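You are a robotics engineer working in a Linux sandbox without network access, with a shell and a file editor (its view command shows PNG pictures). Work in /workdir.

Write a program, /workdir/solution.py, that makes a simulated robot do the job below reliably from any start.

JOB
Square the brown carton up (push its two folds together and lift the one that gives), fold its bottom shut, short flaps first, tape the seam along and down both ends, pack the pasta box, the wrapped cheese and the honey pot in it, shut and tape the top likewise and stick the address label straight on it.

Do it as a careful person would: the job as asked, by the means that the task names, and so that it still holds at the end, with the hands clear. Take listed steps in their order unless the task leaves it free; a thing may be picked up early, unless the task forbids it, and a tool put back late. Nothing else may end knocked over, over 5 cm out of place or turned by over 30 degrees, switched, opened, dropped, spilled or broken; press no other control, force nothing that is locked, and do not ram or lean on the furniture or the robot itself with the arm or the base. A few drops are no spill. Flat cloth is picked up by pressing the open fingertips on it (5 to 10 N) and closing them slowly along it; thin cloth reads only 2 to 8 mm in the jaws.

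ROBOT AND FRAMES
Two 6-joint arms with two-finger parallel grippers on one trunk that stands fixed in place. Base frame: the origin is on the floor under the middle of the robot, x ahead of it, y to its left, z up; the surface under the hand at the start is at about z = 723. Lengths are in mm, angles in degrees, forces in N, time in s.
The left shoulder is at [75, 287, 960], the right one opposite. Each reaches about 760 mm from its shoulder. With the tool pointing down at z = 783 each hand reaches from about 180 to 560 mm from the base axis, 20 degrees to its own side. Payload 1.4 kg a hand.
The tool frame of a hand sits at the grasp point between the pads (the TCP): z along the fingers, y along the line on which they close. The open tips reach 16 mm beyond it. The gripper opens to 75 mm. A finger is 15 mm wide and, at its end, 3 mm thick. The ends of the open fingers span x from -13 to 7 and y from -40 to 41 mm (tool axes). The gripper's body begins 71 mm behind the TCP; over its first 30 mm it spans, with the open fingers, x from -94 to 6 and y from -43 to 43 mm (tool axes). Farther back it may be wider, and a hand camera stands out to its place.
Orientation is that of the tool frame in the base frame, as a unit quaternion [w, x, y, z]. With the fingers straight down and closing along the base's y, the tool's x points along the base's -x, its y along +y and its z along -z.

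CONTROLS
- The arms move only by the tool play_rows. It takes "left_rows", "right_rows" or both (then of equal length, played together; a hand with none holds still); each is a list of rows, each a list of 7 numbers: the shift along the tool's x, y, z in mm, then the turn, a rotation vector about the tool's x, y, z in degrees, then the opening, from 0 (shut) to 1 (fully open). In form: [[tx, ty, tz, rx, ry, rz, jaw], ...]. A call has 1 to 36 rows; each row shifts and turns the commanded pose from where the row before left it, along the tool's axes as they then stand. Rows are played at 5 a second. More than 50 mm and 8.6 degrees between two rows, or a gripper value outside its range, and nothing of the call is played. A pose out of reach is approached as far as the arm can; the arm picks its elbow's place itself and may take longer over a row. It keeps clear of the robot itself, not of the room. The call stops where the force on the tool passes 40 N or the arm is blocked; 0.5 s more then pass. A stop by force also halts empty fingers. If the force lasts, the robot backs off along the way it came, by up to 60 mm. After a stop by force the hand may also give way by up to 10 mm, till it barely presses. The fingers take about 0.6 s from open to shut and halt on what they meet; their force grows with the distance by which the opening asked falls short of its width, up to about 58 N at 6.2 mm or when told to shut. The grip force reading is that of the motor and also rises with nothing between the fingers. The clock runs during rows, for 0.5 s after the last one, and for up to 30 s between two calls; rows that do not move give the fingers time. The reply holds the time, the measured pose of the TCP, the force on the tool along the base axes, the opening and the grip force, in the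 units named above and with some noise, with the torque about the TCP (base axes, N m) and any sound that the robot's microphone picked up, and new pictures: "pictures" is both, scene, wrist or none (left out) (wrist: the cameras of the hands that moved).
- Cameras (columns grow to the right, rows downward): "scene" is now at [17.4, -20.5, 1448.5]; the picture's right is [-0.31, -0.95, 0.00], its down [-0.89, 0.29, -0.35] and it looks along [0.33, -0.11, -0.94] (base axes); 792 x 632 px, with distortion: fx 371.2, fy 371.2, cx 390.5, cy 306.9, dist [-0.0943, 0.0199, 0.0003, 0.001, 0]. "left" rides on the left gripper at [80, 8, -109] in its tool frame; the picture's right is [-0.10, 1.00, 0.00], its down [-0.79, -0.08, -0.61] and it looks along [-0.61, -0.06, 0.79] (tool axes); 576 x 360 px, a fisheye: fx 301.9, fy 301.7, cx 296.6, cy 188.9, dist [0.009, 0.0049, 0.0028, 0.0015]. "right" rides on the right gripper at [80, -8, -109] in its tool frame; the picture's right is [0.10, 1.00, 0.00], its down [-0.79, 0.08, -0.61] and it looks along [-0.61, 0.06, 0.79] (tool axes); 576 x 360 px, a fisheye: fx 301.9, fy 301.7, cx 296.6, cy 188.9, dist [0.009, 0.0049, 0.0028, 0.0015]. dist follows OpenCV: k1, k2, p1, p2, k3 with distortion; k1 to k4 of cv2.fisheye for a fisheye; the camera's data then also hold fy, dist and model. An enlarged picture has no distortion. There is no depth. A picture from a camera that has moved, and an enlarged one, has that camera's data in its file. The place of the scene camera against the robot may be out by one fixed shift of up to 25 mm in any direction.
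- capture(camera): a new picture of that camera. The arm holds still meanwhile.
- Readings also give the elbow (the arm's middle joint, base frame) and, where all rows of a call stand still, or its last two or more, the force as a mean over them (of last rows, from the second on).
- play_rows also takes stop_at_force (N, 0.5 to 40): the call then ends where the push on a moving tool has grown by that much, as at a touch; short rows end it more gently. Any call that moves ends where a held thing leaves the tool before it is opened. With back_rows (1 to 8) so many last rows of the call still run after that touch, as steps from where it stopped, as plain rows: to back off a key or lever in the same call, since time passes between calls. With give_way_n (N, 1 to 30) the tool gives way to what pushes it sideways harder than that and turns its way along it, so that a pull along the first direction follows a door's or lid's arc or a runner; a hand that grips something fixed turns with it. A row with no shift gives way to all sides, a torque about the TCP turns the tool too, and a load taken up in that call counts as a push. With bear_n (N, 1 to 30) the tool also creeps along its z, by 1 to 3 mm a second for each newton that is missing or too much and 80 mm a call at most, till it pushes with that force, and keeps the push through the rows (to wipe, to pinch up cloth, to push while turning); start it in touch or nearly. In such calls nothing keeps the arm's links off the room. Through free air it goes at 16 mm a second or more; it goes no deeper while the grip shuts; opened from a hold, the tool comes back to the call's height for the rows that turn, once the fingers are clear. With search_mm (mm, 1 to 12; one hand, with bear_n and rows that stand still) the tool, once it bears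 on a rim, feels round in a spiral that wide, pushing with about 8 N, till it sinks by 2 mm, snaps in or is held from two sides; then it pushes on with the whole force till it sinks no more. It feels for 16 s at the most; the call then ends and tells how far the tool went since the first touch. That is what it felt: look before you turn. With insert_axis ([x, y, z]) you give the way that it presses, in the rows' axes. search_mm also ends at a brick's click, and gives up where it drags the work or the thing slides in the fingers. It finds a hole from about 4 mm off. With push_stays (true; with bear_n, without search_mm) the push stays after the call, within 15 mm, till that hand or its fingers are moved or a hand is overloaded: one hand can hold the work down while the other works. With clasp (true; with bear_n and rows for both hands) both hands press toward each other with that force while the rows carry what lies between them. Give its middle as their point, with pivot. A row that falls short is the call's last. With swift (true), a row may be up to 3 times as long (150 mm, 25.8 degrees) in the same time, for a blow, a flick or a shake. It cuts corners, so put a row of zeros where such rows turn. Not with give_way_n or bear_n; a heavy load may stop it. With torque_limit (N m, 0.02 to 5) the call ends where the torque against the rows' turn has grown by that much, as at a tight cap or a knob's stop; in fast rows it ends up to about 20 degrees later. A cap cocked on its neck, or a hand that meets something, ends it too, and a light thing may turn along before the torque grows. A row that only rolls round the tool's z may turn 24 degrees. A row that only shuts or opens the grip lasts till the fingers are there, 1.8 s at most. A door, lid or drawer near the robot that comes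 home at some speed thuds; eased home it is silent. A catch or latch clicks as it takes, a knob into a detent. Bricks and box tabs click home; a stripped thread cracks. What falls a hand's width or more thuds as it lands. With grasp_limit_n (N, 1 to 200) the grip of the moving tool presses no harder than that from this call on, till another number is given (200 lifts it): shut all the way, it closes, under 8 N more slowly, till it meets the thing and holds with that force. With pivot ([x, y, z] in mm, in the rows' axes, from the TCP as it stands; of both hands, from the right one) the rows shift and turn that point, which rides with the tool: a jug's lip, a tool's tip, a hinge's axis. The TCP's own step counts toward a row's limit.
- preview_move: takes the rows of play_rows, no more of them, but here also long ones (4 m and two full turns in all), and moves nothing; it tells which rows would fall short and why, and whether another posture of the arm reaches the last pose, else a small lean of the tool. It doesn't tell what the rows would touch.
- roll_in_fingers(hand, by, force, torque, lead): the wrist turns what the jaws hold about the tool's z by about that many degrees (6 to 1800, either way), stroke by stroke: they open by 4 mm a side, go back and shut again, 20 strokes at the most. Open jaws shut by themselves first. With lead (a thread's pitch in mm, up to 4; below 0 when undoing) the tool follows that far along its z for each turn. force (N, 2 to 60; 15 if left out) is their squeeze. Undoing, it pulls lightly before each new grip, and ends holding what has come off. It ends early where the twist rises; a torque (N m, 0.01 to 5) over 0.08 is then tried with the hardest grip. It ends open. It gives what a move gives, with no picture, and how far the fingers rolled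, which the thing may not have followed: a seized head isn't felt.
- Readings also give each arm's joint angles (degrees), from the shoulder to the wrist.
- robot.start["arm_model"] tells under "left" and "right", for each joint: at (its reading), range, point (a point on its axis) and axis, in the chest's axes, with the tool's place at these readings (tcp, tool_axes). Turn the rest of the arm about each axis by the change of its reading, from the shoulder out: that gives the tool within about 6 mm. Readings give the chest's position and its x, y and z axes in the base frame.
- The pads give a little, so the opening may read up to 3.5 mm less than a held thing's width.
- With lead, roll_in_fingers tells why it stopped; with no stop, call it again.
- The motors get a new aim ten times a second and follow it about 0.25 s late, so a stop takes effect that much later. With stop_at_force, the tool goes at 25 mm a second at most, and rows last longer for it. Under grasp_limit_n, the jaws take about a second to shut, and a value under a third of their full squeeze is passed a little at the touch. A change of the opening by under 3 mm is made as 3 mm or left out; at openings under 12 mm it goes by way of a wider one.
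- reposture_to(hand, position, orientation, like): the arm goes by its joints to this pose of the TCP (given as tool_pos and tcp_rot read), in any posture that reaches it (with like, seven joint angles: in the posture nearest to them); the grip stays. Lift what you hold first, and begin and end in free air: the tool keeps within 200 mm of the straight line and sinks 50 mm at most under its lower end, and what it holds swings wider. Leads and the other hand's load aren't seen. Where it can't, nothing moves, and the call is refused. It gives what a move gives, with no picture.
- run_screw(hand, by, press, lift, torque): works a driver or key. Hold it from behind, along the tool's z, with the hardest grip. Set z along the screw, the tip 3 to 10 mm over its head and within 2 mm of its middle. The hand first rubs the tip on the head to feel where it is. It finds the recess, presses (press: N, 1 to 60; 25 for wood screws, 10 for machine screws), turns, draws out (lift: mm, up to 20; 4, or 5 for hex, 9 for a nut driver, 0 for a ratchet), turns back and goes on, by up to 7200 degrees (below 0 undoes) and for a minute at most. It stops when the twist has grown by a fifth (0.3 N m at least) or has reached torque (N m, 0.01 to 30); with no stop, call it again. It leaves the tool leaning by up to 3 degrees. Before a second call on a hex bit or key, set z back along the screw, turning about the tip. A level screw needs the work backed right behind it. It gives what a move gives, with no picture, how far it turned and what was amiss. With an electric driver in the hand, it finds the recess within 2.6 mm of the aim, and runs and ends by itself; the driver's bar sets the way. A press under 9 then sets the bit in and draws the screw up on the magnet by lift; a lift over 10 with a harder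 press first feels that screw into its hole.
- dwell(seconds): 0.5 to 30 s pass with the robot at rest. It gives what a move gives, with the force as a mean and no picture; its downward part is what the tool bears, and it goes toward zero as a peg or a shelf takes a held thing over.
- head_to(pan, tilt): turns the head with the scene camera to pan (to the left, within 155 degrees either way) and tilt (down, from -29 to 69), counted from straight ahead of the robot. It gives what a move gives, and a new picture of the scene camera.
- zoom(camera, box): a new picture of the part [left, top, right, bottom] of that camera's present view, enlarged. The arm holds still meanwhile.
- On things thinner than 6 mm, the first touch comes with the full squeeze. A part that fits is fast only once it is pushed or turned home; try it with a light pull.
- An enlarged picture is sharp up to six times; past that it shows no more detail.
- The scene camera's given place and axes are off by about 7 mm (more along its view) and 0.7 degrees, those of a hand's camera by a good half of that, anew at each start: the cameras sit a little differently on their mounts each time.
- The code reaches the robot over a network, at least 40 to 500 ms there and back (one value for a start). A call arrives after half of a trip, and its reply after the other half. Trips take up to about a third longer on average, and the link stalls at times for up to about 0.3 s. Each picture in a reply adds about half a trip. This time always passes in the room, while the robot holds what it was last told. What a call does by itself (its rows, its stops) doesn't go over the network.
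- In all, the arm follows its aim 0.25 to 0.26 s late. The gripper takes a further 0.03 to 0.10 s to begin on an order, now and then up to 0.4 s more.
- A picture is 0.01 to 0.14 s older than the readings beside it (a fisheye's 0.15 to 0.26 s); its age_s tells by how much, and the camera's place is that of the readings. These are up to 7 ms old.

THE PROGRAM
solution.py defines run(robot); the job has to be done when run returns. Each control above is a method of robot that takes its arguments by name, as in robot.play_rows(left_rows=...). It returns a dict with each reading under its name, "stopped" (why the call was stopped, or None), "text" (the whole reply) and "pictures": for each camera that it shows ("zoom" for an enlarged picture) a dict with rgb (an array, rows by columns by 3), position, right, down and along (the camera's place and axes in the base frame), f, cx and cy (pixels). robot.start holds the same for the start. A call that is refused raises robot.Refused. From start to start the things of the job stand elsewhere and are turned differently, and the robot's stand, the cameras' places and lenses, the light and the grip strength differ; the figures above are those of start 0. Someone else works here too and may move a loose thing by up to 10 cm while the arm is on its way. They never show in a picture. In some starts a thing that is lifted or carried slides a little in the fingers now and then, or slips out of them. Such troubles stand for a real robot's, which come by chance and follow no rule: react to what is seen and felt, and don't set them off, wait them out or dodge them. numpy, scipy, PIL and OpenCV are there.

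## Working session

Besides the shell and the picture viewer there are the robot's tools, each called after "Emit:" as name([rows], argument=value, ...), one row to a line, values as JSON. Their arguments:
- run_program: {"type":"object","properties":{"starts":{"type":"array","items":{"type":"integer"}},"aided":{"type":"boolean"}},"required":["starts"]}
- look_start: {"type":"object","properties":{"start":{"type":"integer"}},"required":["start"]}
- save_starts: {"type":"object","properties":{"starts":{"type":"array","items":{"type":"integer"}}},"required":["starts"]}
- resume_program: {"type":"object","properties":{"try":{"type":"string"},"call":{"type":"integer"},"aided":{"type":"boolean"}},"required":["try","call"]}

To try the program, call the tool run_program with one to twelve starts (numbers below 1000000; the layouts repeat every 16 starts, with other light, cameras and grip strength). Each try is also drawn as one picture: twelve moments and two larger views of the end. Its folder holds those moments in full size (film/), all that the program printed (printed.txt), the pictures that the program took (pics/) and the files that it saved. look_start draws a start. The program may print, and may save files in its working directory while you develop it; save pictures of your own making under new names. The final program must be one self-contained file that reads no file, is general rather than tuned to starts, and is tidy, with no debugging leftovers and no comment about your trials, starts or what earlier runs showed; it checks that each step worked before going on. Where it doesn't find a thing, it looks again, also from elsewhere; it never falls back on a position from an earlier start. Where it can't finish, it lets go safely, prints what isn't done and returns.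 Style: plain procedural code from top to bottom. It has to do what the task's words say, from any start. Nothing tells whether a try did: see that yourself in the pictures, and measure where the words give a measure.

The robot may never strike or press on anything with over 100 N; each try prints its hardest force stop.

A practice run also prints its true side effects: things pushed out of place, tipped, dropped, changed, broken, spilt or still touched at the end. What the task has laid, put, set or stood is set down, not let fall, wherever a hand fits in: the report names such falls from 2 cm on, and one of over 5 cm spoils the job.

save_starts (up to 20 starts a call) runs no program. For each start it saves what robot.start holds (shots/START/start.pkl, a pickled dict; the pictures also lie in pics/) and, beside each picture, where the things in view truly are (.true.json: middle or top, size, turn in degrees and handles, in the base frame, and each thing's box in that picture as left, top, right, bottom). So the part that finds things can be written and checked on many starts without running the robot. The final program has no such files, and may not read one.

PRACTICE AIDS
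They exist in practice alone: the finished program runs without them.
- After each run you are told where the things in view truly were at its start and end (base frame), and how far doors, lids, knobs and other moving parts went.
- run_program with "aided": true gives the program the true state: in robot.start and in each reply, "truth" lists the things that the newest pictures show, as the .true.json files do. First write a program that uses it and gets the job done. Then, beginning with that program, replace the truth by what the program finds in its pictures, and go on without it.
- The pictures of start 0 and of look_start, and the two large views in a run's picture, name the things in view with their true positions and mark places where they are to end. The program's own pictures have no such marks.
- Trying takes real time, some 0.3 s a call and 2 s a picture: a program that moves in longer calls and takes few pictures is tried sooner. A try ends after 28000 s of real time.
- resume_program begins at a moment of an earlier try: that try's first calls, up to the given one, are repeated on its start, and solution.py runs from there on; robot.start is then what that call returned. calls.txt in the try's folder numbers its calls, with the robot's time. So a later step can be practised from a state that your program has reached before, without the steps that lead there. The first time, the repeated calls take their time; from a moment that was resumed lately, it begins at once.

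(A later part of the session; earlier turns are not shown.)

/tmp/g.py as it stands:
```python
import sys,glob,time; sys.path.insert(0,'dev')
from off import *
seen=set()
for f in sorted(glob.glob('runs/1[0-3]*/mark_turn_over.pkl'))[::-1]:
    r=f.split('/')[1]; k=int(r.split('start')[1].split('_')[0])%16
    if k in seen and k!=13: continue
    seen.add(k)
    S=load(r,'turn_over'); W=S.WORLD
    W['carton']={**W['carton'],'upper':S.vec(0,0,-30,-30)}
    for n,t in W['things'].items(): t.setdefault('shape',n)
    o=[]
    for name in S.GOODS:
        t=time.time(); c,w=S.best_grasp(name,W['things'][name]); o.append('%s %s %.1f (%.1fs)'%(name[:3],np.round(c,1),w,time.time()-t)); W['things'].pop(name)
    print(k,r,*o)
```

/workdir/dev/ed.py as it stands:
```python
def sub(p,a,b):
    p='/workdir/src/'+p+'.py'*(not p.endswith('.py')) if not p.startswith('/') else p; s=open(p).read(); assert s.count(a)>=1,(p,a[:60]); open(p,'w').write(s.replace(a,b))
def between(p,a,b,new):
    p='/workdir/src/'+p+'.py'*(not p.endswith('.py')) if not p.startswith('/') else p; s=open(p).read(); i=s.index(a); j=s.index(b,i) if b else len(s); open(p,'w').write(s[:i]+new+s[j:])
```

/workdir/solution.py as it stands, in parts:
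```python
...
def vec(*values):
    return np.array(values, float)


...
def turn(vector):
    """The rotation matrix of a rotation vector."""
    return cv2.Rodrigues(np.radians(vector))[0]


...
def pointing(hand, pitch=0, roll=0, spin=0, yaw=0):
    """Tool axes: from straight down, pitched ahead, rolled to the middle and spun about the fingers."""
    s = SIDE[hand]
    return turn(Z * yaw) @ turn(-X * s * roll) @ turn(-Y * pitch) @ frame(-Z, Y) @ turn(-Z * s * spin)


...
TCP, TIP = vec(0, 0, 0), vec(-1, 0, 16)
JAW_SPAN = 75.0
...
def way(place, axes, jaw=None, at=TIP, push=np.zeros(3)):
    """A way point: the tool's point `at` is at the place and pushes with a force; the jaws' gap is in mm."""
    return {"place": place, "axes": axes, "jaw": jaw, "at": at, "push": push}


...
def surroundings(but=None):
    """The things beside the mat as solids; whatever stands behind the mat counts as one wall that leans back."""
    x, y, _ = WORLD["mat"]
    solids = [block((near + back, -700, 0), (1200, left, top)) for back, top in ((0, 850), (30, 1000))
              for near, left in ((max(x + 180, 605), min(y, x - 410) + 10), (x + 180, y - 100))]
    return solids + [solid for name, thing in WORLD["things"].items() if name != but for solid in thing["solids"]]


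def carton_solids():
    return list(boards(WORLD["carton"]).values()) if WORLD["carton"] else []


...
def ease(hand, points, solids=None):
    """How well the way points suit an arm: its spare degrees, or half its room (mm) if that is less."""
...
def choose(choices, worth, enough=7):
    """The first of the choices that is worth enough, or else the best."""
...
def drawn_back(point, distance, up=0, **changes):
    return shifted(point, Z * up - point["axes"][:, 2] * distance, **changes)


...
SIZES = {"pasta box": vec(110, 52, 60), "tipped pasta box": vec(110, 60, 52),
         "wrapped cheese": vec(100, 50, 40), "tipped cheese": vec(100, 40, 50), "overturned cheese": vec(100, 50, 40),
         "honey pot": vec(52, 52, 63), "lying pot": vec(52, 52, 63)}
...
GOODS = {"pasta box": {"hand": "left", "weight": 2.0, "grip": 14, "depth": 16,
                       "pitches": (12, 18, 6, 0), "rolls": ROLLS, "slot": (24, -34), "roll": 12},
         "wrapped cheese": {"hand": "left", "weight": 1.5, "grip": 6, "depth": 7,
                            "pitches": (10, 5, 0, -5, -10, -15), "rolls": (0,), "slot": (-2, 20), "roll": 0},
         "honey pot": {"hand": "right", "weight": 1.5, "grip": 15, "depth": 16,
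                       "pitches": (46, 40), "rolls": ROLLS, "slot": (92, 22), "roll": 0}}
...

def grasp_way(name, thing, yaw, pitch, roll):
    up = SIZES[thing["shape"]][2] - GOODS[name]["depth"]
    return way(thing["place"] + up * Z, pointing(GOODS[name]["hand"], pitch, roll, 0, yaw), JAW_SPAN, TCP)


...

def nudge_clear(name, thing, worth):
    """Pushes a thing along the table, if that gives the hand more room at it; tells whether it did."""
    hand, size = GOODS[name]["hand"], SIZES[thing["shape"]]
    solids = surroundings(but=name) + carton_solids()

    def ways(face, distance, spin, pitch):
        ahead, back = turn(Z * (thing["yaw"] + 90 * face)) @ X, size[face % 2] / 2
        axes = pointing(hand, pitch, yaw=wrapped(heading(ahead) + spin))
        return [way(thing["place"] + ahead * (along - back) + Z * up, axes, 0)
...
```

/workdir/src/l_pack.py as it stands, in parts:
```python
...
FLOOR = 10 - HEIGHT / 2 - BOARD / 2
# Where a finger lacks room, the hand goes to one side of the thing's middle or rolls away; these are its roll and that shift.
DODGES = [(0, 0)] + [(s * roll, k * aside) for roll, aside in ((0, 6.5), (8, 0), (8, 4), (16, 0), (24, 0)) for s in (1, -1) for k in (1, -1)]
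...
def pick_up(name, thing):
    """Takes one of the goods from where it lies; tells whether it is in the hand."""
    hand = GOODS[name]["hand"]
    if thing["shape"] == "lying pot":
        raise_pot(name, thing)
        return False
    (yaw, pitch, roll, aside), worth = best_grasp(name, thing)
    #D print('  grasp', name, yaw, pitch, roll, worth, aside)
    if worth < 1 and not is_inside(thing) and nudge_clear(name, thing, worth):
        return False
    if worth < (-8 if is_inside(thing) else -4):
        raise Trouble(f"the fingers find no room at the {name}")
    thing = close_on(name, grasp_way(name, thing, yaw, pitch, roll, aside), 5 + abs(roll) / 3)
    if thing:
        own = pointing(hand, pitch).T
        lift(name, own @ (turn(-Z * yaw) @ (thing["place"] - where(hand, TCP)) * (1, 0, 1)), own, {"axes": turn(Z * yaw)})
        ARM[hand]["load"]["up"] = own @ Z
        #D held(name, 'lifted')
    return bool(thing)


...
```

```bash
cd /workdir && python3 - <<'E'
exec(open('dev/ed.py').read())
between('l_pack','# Where a finger lacks room','SIZES =','''# Where a finger lacks room, the hand keeps to one side of the thing or rolls away; these are its roll and that side.
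DODGES = (0, 0), (0, 1), (0, -1), (8, 0), (-8, 0), (16, 0), (-16, 0), (24, 0), (-24, 0)
''')
between('l_pack','def grasp_way','def nudge_clear','''def grasp_way(name, thing, yaw, pitch, roll, side):
    _, width, height = SIZES[thing["shape"]]
    place = thing["place"] + turn(Z * yaw) @ vec(0, side * ((JAW_SPAN - width) / 2 - 5), height - GOODS[name]["depth"])
    return way(place, pointing(GOODS[name]["hand"], pitch, roll, 0, yaw), JAW_SPAN, TCP)


def best_grasp(name, thing):
    """The heading, pitch, roll and side that give the hand most room at a thing."""
    def worth(choice):
        grasp = grasp_way(name, thing, *choice)
        return ease(GOODS[name]["hand"], [grasp, drawn_back(grasp, 65, 15)], solids) - abs(choice[2]) / 6

    (length, width, _), solids = SIZES[thing["shape"]], surroundings(but=name) + carton_solids()
    yaws = sorted(thing["yaw"] + vec(-180, 0, 180) if length > width else np.arange(-105, 46, 15), key=abs)
    dodges = [dodge for dodge in DODGES if abs(dodge[0]) <= GOODS[name]["most roll"]]
    return choose([(yaw, pitch, *dodge) for dodge in dodges for pitch in GOODS[name]["pitches"] for yaw in yaws], worth, 5)


''')
sub('l_pack','roll, aside), worth','roll, side), worth'); sub('l_pack','worth, aside)','worth, side)'); sub('l_pack','pitch, roll, aside), 5','pitch, roll, side), 5')
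E
python3 /tmp/g.py | sort -n | grep "^13\|^3 " | head -3; python3 dev/mk.py final; python3 dev/lint.py; wc solution.py; cat src/j_tape.py
```

```text
3 138_start19 pas [104.2  12.    8.    0. ] 19.2 (0.0s) wra [50.5 10.   0.   0. ] 48.2 (0.0s) hon [ 0 46  0  0] 16.7 (0.0s)
13 102_start13 pas [-93.2   6.    0.   -1. ] 2.4 (0.1s) wra [22.6 10.   0.   0. ] 30.8 (0.0s) hon [15 46  0  0] 19.7 (0.0s)
13 104_start45 pas [-93.3   6.    0.   -1. ] 2.3 (0.1s) wra [22.4 10.   0.   0. ] 30.4 (0.0s) hon [15 46  0  0] 19.9 (0.0s)
unused ['__doc__', 'run'] 2720 lines
  2719  17600 133383 solution.py
# ---------------------------------------------------------------- taping

GUN_BALLS = np.array([(x, 0, 29, 19) for x in (-48, -16, 16, 48)] + [(80, -5, 29, 25), (200, -18, 29, 32), (226, -26, 29, 28)]
                     + [(*ROLL + 30 * vec(cos(a), sin(a), 0), 31) for a in range(0, 360, 60)], float)
NEAR_END, WALL_REACH, PLATE_SLANT = -(LENGTH + BOARD) / 2, (LENGTH + BOARD) / 2 + ROLLER_RADIUS, 8
HUB = np.array([(ROLL[0], y, 57) for y in (4, 8, 12, 16)])


def hold_gun(place, axes):
    """Notes the pose that the tape gun has in the right hand."""
    ARM["right"]["load"] = {"name": "tape gun", "weight": 4.5, "middle": place + axes @ vec(95, 12, 29),
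                            "balls": carried(GUN_BALLS, place, axes), "pose": (place, axes), "least gap": 12}


def hub_tilt(least, most):
    """The gun's tilt about the line of the jaws, and how clearly it is seen.

    The hand's camera sees the rim of the roll's hub between the fingers: there red gives way to yellow, and soon after to a dark flank.
    """
    picture, (place, axes), (origin, own) = hand_picture("right"), pose_of("right"), WORLD["grasp"]["pose"]
    tilts = np.arange(least - 5, most + 7.5, 0.25)
    points = np.array([place + (origin + HUB @ own.T) @ (axes @ turn(Y * tilt)).T for tilt in tilts])
    red, light = (np.convolve(mean_seen(pixel_values(picture, (picture["light"] @ colour)[None], 0, points), 0), np.hanning(9) / 4, "same")
                  for colour in (vec(1, -2, 1), np.ones(3) / 3))
    rim = (np.roll(red, 6) - np.roll(red, -6) + 0.3 * np.minimum(np.roll(light, 6) - np.roll(light, -16), 0.6))[20:-30]
    #D save('inhand', picture, points[20 + rim.argmax()]); print('  inhand', tilts[20 + rim.argmax()] + 0.01, '%.2f' % rim.max(), read_gap('right'), true_grasp())
    return tilts[20 + rim.argmax()], rim.max()


def check_gun():
    """Allows for how the gun has slid in the fingers: it turns nose down at first, and then sinks toward their tips.

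    Once the handle has partly left the pads, the jaws close a little more.
    """
    if has_lost_load("right"):
        raise Slip("the tape gun has slipped out of the fingers")
    grasp = WORLD["grasp"]
    narrower = read_gap("right") < grasp["gap"] - 0.25
    tilt, clear = hub_tilt(grasp["tilt"] - 4, grasp["tilt"] + (36 if narrower else 12))
    slide = np.interp(tilt - grasp["tilt"], (-5, 0, 8, 36), (-6, 0, 10, 36)) if clear > 0.18 else 0
    origin, own = (turn(Y * min(slide, 10)) @ part for part in grasp["pose"])
    hold_gun(origin - own[:, 2] * 89 * sin(max(slide - 10, 0)), own)
    if slide > 10 or narrower and (clear <= 0.18 or abs(slide) > 3):
        raise Trouble("the tape gun has slid too far in the fingers")


def handle_way(gun):
    """The grasp at the front of the handle; close to the robot the hand stands more upright."""
    return choose([way(gun["place"] + gun["axes"] @ vec(along, 0, 26), pointing("right", pitch, yaw=gun["yaw"]), 55, TCP)
                   for along, pitch in ((40, 30), (42, 26), (44, 22), (45, 18))], lambda grasp: ease("right", [grasp]), 0.5)[0]


def take_gun():
    for _ in range(4):
        gun = find_thing("tape gun")
        travel("right", shifted(handle_way(gun), 65 * Z), rest=1.2)
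        gun = confirmed("right", "tape gun")
        if not gun:
            continue
        grasp = handle_way(gun)
        move({"right": [shifted(grasp, 40 * Z), grasp]}, mm=12, rest=0.6)
        settle("right", within=1.5)
        move({"right": [aim("right", jaw=0)]}, grasp_limit_n=200, rest=0.8)
        if abs(read_gap("right") - 22) < 5:
            place, axes = pose_of("right")
            hold_gun(axes.T @ (gun["place"] - place), axes.T @ gun["axes"])
            found = WORLD["things"].pop("tape gun")
            if norm(found["place"] - WORLD["homes"].setdefault("tape gun", found)["place"]) > 28 and "tape gun" not in WORLD["fallen"]:
                WORLD["homes"]["tape gun"] = found
            WORLD["grasp"] = {"pose": ARM["right"]["load"]["pose"], "gap": read_gap("right")}
            WORLD["grasp"]["tilt"] = hub_tilt(0, 17)[0]
            move({"right": [aim("right", 10 * Z), above(aim("right"), 130)]}, mm=10, rest=1.2)
            return check_gun()
        move({"right": [aim("right", jaw=60)]}, rest=0.6)
        move({"right": [aim("right", 90 * Z)]})
    raise Trouble("the tape gun is not caught")


def on_top(carton, along, aside=0, up=0):
    return carton["middle"] + carton["axes"] @ vec(along, aside, HEIGHT / 2 + BOARD / 2 + up)


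def roller_way(carton, along, up, lean, ahead=0, down=0):
    """The gun with its roller in the plane of the seam, leaning from upright, and pressing ahead and down."""
    seam, across, _ = carton["axes"].T
    gun = np.column_stack([seam * sin(lean) - Z * cos(lean), seam * cos(lean) + Z * sin(lean), -across])
    origin, own = ARM["right"]["load"]["pose"]
    return way(on_top(carton, along, WORLD["steer"], up), gun @ own.T, 0, origin + own @ ROLLER, seam * ahead - Z * down)


def least_lean(carton, along, up, ahead=0, down=0):
    """How nearly upright the arm can hold the gun there."""
    return choose(range(18, 49, 2), lambda lean: ease("right", [roller_way(carton, along, up, lean, ahead, down)]), 1)[0]


def roller_at(carton):
    """Where the roller is: along the seam, beside it and above the top."""
    return (where("right", aim("right")["at"]) - on_top(carton, 0)) @ carton["axes"]


def roll_to(carton, along, lean, **others):
    """Rolls the gun along the top, and steers against what it has strayed from the seam."""
    move({"right": [roller_way(carton, along, ROLLER_RADIUS, lean, 0, 8)], **others}, mm=5, deg=3)
    WORLD["steer"] = np.clip(WORLD["steer"] - 0.6 * roller_at(carton)[1], -20, 20)
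    #D roller('roll', along, lean)


def heard(sound):
    return sum(sound in one for one in LINK["heard"])


def hold_flaps(carton):
    """Presses both long flaps down with the open left fingers, near the carton's near end."""
    def ways(along, pitch):
        return [way(on_top(carton, along, 0, up), pointing("left", pitch, roll, 0, yaw_of(carton)), jaw, vec(7, 0, 16), -newtons * Z)
                for up, roll, jaw, newtons in ((75, 16, JAW_SPAN, 0), (22, 3, JAW_SPAN, 6), (6, 0, 44, 8), (0, 0, 44, 18))]

    path = ways(*choose([(along, pitch) for along in (-95, -80, -65) for pitch in (30, 22, 38)], lambda c: ease("left", ways(*c)), 4)[0])
    travel("left", path[0])
    settle("left", within=2)
    move({"left": path[1:]}, mm=7, rest=0.4)
    #D tell('hold', off('left'), force('left'), read_gap('left'))


def start_tape(carton):
    """Presses the tape's end low on the far wall, with the gun as upright as the arm reaches, and rolls up to the edge."""
    def upright(out, up, newtons=0):
        return roller_way(carton, WALL_REACH + out, up, least_lean(carton, WALL_REACH + out, up, -newtons), -newtons)

    WORLD["steer"], hold = 0, aim("left")
    travel("right", roller_way(carton, 70, 75, 40), rest=0)
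    move({"right": [upright(14, 30)]}, mm=14, deg=4, rest=0.6)
    for newtons, WORLD["steer"] in ((11, 0), (14, 0), (13, 8), (13, -8)):
        check_gun()
        before = heard("rip")
        deepest = min(42, ROLLER_RADIUS / np.tan(np.radians(least_lean(carton, WALL_REACH, -30, -newtons) - PLATE_SLANT)))
        move({"right": [upright(14, 0), upright(12, -deepest)]}, mm=8, deg=3, rest=0.6)
        settle("right", within=2)
        braced = {**hold, "push": hold["push"] + 0.7 * newtons * carton["axes"][:, 0]}
        for up, part in zip(np.linspace(-deepest, -4, 5), (1, 1, 1, 0.85, 0.7)):
            move({"left": [braced], "right": [upright(0, up, part * newtons)]}, mm=4, deg=3, rest=0.2)
            #D roller('wall', newtons, up, least_lean(carton, WALL_REACH, up, -newtons))
            if roller_at(carton)[2] > -8:
                break
        if heard("rip") > before:
            return
        move({"left": [hold] * 2, "right": [upright(10, -4), upright(14, 30)]}, mm=6)
    raise Trouble("the tape does not take on the carton's end")


def climb_edge(carton):
    """Rolls up over the far edge and bears down beyond it; a roller that is still behind the edge goes over it higher."""
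    lean, hold = least_lean(carton, WALL_REACH, 12), aim("left")
    for along, up in ((108, 14), (105, 20), (102, 26), (100, 32)):
        move({"left": [hold] * 2, "right": [roller_way(carton, WALL_REACH - 4, up - 4, lean, -5), roller_way(carton, along, up, lean)]},
             mm=4, deg=3, rest=0.4)
        #D roller('edge', up)
        if roller_at(carton)[0] < 113:
            move({"left": [{**hold, "push": hold["push"] * Z}], "right": [roller_way(carton, 100, ROLLER_RADIUS, lean, 0, 8)]}, mm=4)
            roll_to(carton, 78, least_lean(carton, 78, ROLLER_RADIUS, 0, 8))
            if roller_at(carton)[0] < 110:
                return
    raise Trouble("the roller does not get over the carton's edge")


def push_under_roller(carton):
    """The left fingertips push the carton ahead under the roller, to where the gun can get down its near end.

    If that end catches on the mat's edge, they lift it a little.
    """
    seam, across, _ = carton["axes"].T
    depth = min(75, on_top(carton, 0)[2] - MAT_Z - 55)
    start = way(on_top(carton, -LENGTH / 2 - BOARD / 2, 0, -depth), pointing("left", 30, 0, -90, yaw_of(carton)), 0)
    travel("left", shifted(start, -16 * seam))
    roll_to(carton, 30, least_lean(carton, 30, ROLLER_RADIUS, 0, 8))
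    settle("left", within=2)
    move({"left": [start, shifted(start, 20 * seam, push=7 * seam)]}, mm=5, rest=0.4)
    #D print('  first push', off('left'), force('left'), seam @ lag('left'))
    if seam @ lag("left") < -12:
        move({"left": [aim("left", 18 * Z)]}, mm=4, rest=0.4)
    ahead = choose([moved(carton, carton["middle"] + seam * (x - carton["middle"][0]) / seam[0], np.eye(3)) for x in (515, 525)],
                   lambda there: ease("right", [roller_way(there, -WALL_REACH, -56, 57, 12)]), 0)[0]
    pushing = aim("left", ahead["middle"] - carton["middle"] - 20 * seam, push=8 * seam + Z)
    roll_to(ahead, 0, least_lean(ahead, 0, ROLLER_RADIUS, 0, 8), left=[pushing])
    WORLD["carton"] = moved(carton, ahead["middle"] + seam * (seam @ lag("left")), np.eye(3))
    #D print('  pushed', off('left'), force('left'))
    move({"left": [aim("left", -20 * seam, push=0 * Z), aim("left", 60 * Z + 130 * across - 40 * seam, push=0 * Z)]}, mm=15)
    park("left")
    return track_carton(WORLD["carton"])


def hold_top(carton):
    """Holds the carton down with the left fingers, behind the roller and in line with its push."""
    def pressing(along, pitch, spin):
        return way(on_top(carton, along, 6), pointing("left", pitch, 35, spin, yaw_of(carton)), 0, TIP, -12 * Z)

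    room = room_for("left", 0)
    choice = choose([(along, pitch, spin) for along in (10, 25, 40) for pitch in (25, 15, 35) for spin in (-45, -70)],
                    lambda c: room(joints_at("left", shifted(pressing(*c), 35 * Z))), 25)[0]
    hold = pressing(*choice)
    travel("left", shifted(hold, 40 * Z, push=0 * Z))
    settle("left", within=2)
    move({"left": [shifted(hold, 3 * Z, push=0 * Z), hold]}, mm=6)
    #D print('  hold top', choice, off('left'), force('left'))


def roll_on(carton, along, goal, step):
    """Rolls on, step by step, till the roller has truly come to the goal; gives where it was sent for that."""
    while roller_at(carton)[0] > goal and along > goal - 30:
        along -= step
        roll_to(carton, along, 55)
    return along


def end_tape(carton, along):
    """Rolls off the near edge and down the wall, and tilts the gun till it cuts."""
    for along in np.arange(roll_on(carton, along, -105, 6) - 7, -165, -5):
        move({"right": [roller_way(carton, along, ROLLER_RADIUS, 55, 0, 4)]}, mm=3, rest=0.2)
        #D roller('corner', along)
        if roller_at(carton)[2] < -6:
            break
    move({"right": [roller_way(carton, -WALL_REACH - 4, -18, 57)]}, mm=4)
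    cuts, hold = heard("snap"), aim("left")
    braced = {**hold, "push": hold["push"] - 9 * carton["axes"][:, 0]}
    for up, lean in ((-20, 57), (-32, 57), (-44, 57), (-56, 57), (-58, 44), (-58, 38), (-58, 32), (-58, 26)):
        move({"left": [braced], "right": [roller_way(carton, -WALL_REACH, up, lean, 12 if lean > 50 else 10)]}, mm=4, deg=2, rest=0.4)
        #D roller('wall', up, lean)
        if heard("snap") > cuts:
            break
    move({"left": [hold] * 2, "right": [roller_way(carton, -WALL_REACH - 16, up, 42) for up in (-50, 0)]}, mm=10, deg=4)
    move({"right": [roller_way(carton, -WALL_REACH - 10, 45, 40)]}, mm=15)
    move({"left": [aim("left", 45 * Z, push=0 * Z)]}, mm=12)


def finish_strip(carton, start):
    """Rolls on from a place on the seam to low on the near end."""
    for along in np.arange(-60, start - 10, 35)[::-1]:
        roll_to(carton, along, np.interp(along, (-60, -25), (52, 44)))
    along, WORLD["laid"] = roll_on(carton, -60, -85, 14), -70
    hold_top(carton)
    check_gun()
    end_tape(track_carton(carton), along)
    WORLD["laid"] = -LENGTH / 2


def lay_strip():
    """Lays one strip from low on the far end over the seam to low on the near end."""
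    WORLD["laid"] = np.inf
    hold_flaps(look_at_carton(flaps=(2, 2, 8, 8)))
    carton = track_carton({**WORLD["carton"], "upper": SHUT})
    start_tape(carton)
    climb_edge(carton)
    roll_to(carton, 55, least_lean(carton, 55, ROLLER_RADIUS, 0, 8))
    WORLD["laid"] = 45
    move({"left": [aim("left", 16 * Z, push=0 * Z), aim("left", 22 * Z - 45 * carton["axes"][:, 0], push=0 * Z)]}, mm=12)
    finish_strip(push_under_roller(carton), 0)


def patch_strip(start):
    """Lays a second strip from a place on the seam on."""
    carton, WORLD["steer"] = look_at_carton(flaps=0), 0
    too_near = carton["middle"][0] < 490
    start = max(start, 70) if too_near else start
    travel("right", roller_way(carton, start, 60, 46))
    check_gun()
    move({"right": [roller_way(carton, start, ROLLER_RADIUS + 10, 46)]}, mm=10, rest=0.4)
    settle("right", within=2)
    move({"right": [roller_way(carton, start, ROLLER_RADIUS, 46, 0, 13)]}, mm=4, rest=0.6)
    if too_near:
        roll_to(carton, 45, 36)
        carton, start = push_under_roller(carton), 0
    finish_strip(carton, start)


def first_bare_spot(carton):
    """How far along the seam the tape is first missing, on the top or down the near end; nothing if it is whole.

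    The tape is redder than the card or, where it mirrors the mat, lighter.
    """
    picture = scene_picture(on_top(carton, 0, 0, -20), 190)

    def contrast(along, up):
        rows = [[np.array([on_top(carton, along, s * aside, up) for aside in row]) for row in ((7, 12, 17), (35, 45, 55))] for s in (-1, 1)]
        return max(min(colour_contrast(picture, vec(*colour), *row) for row in rows) for colour in ((1, 0, -1), (1, 0, 0)))

    spots = [(along, 0) for along in range(110, -111, -10)] + [(NEAR_END, -depth) for depth in range(10, 36, 5)]
    #D save('tape', picture); print('  tape', *['%.0f' % (100 * contrast(*spot)) for spot in spots[:23:2] + [(-124, -depth) for depth in range(10, 100, 8)]])
    return next((along for along, up in spots if contrast(along, up) < 0.04), None)


def tape_seam():
    """Tapes the folded flaps down, and mends the strip till it is whole. The job can go on without the piece down the near end."""
    mended = []
    for _ in range(5):
        bare = first_bare_spot(WORLD["carton"]) if is_shut(WORLD["carton"]) else LENGTH
        if bare is None and "tape gun" not in WORLD["fallen"]:
            return
        if [bare] * 2 == mended[-2:] == [NEAR_END] * 2:
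            return WORLD["undone"].append("taping down the near end of its " + ("top" if WORLD["placed"] else "bottom"))
        take_gun()
        if bare is not None and bare > 70:
            lay_strip()
        elif bare is not None:
            patch_strip(max(bare + 40, -40))
        park("left")
        put_back("right")
        look_at_top()
        mended.append(bare)
    raise Trouble("the tape has not taken all along")
```

```bash
cd /workdir && cp solution.py solution_139.py && rm -rf src_139 && cp -r src src_139 && grep -c "#D" solution.py
```

```text
0
```

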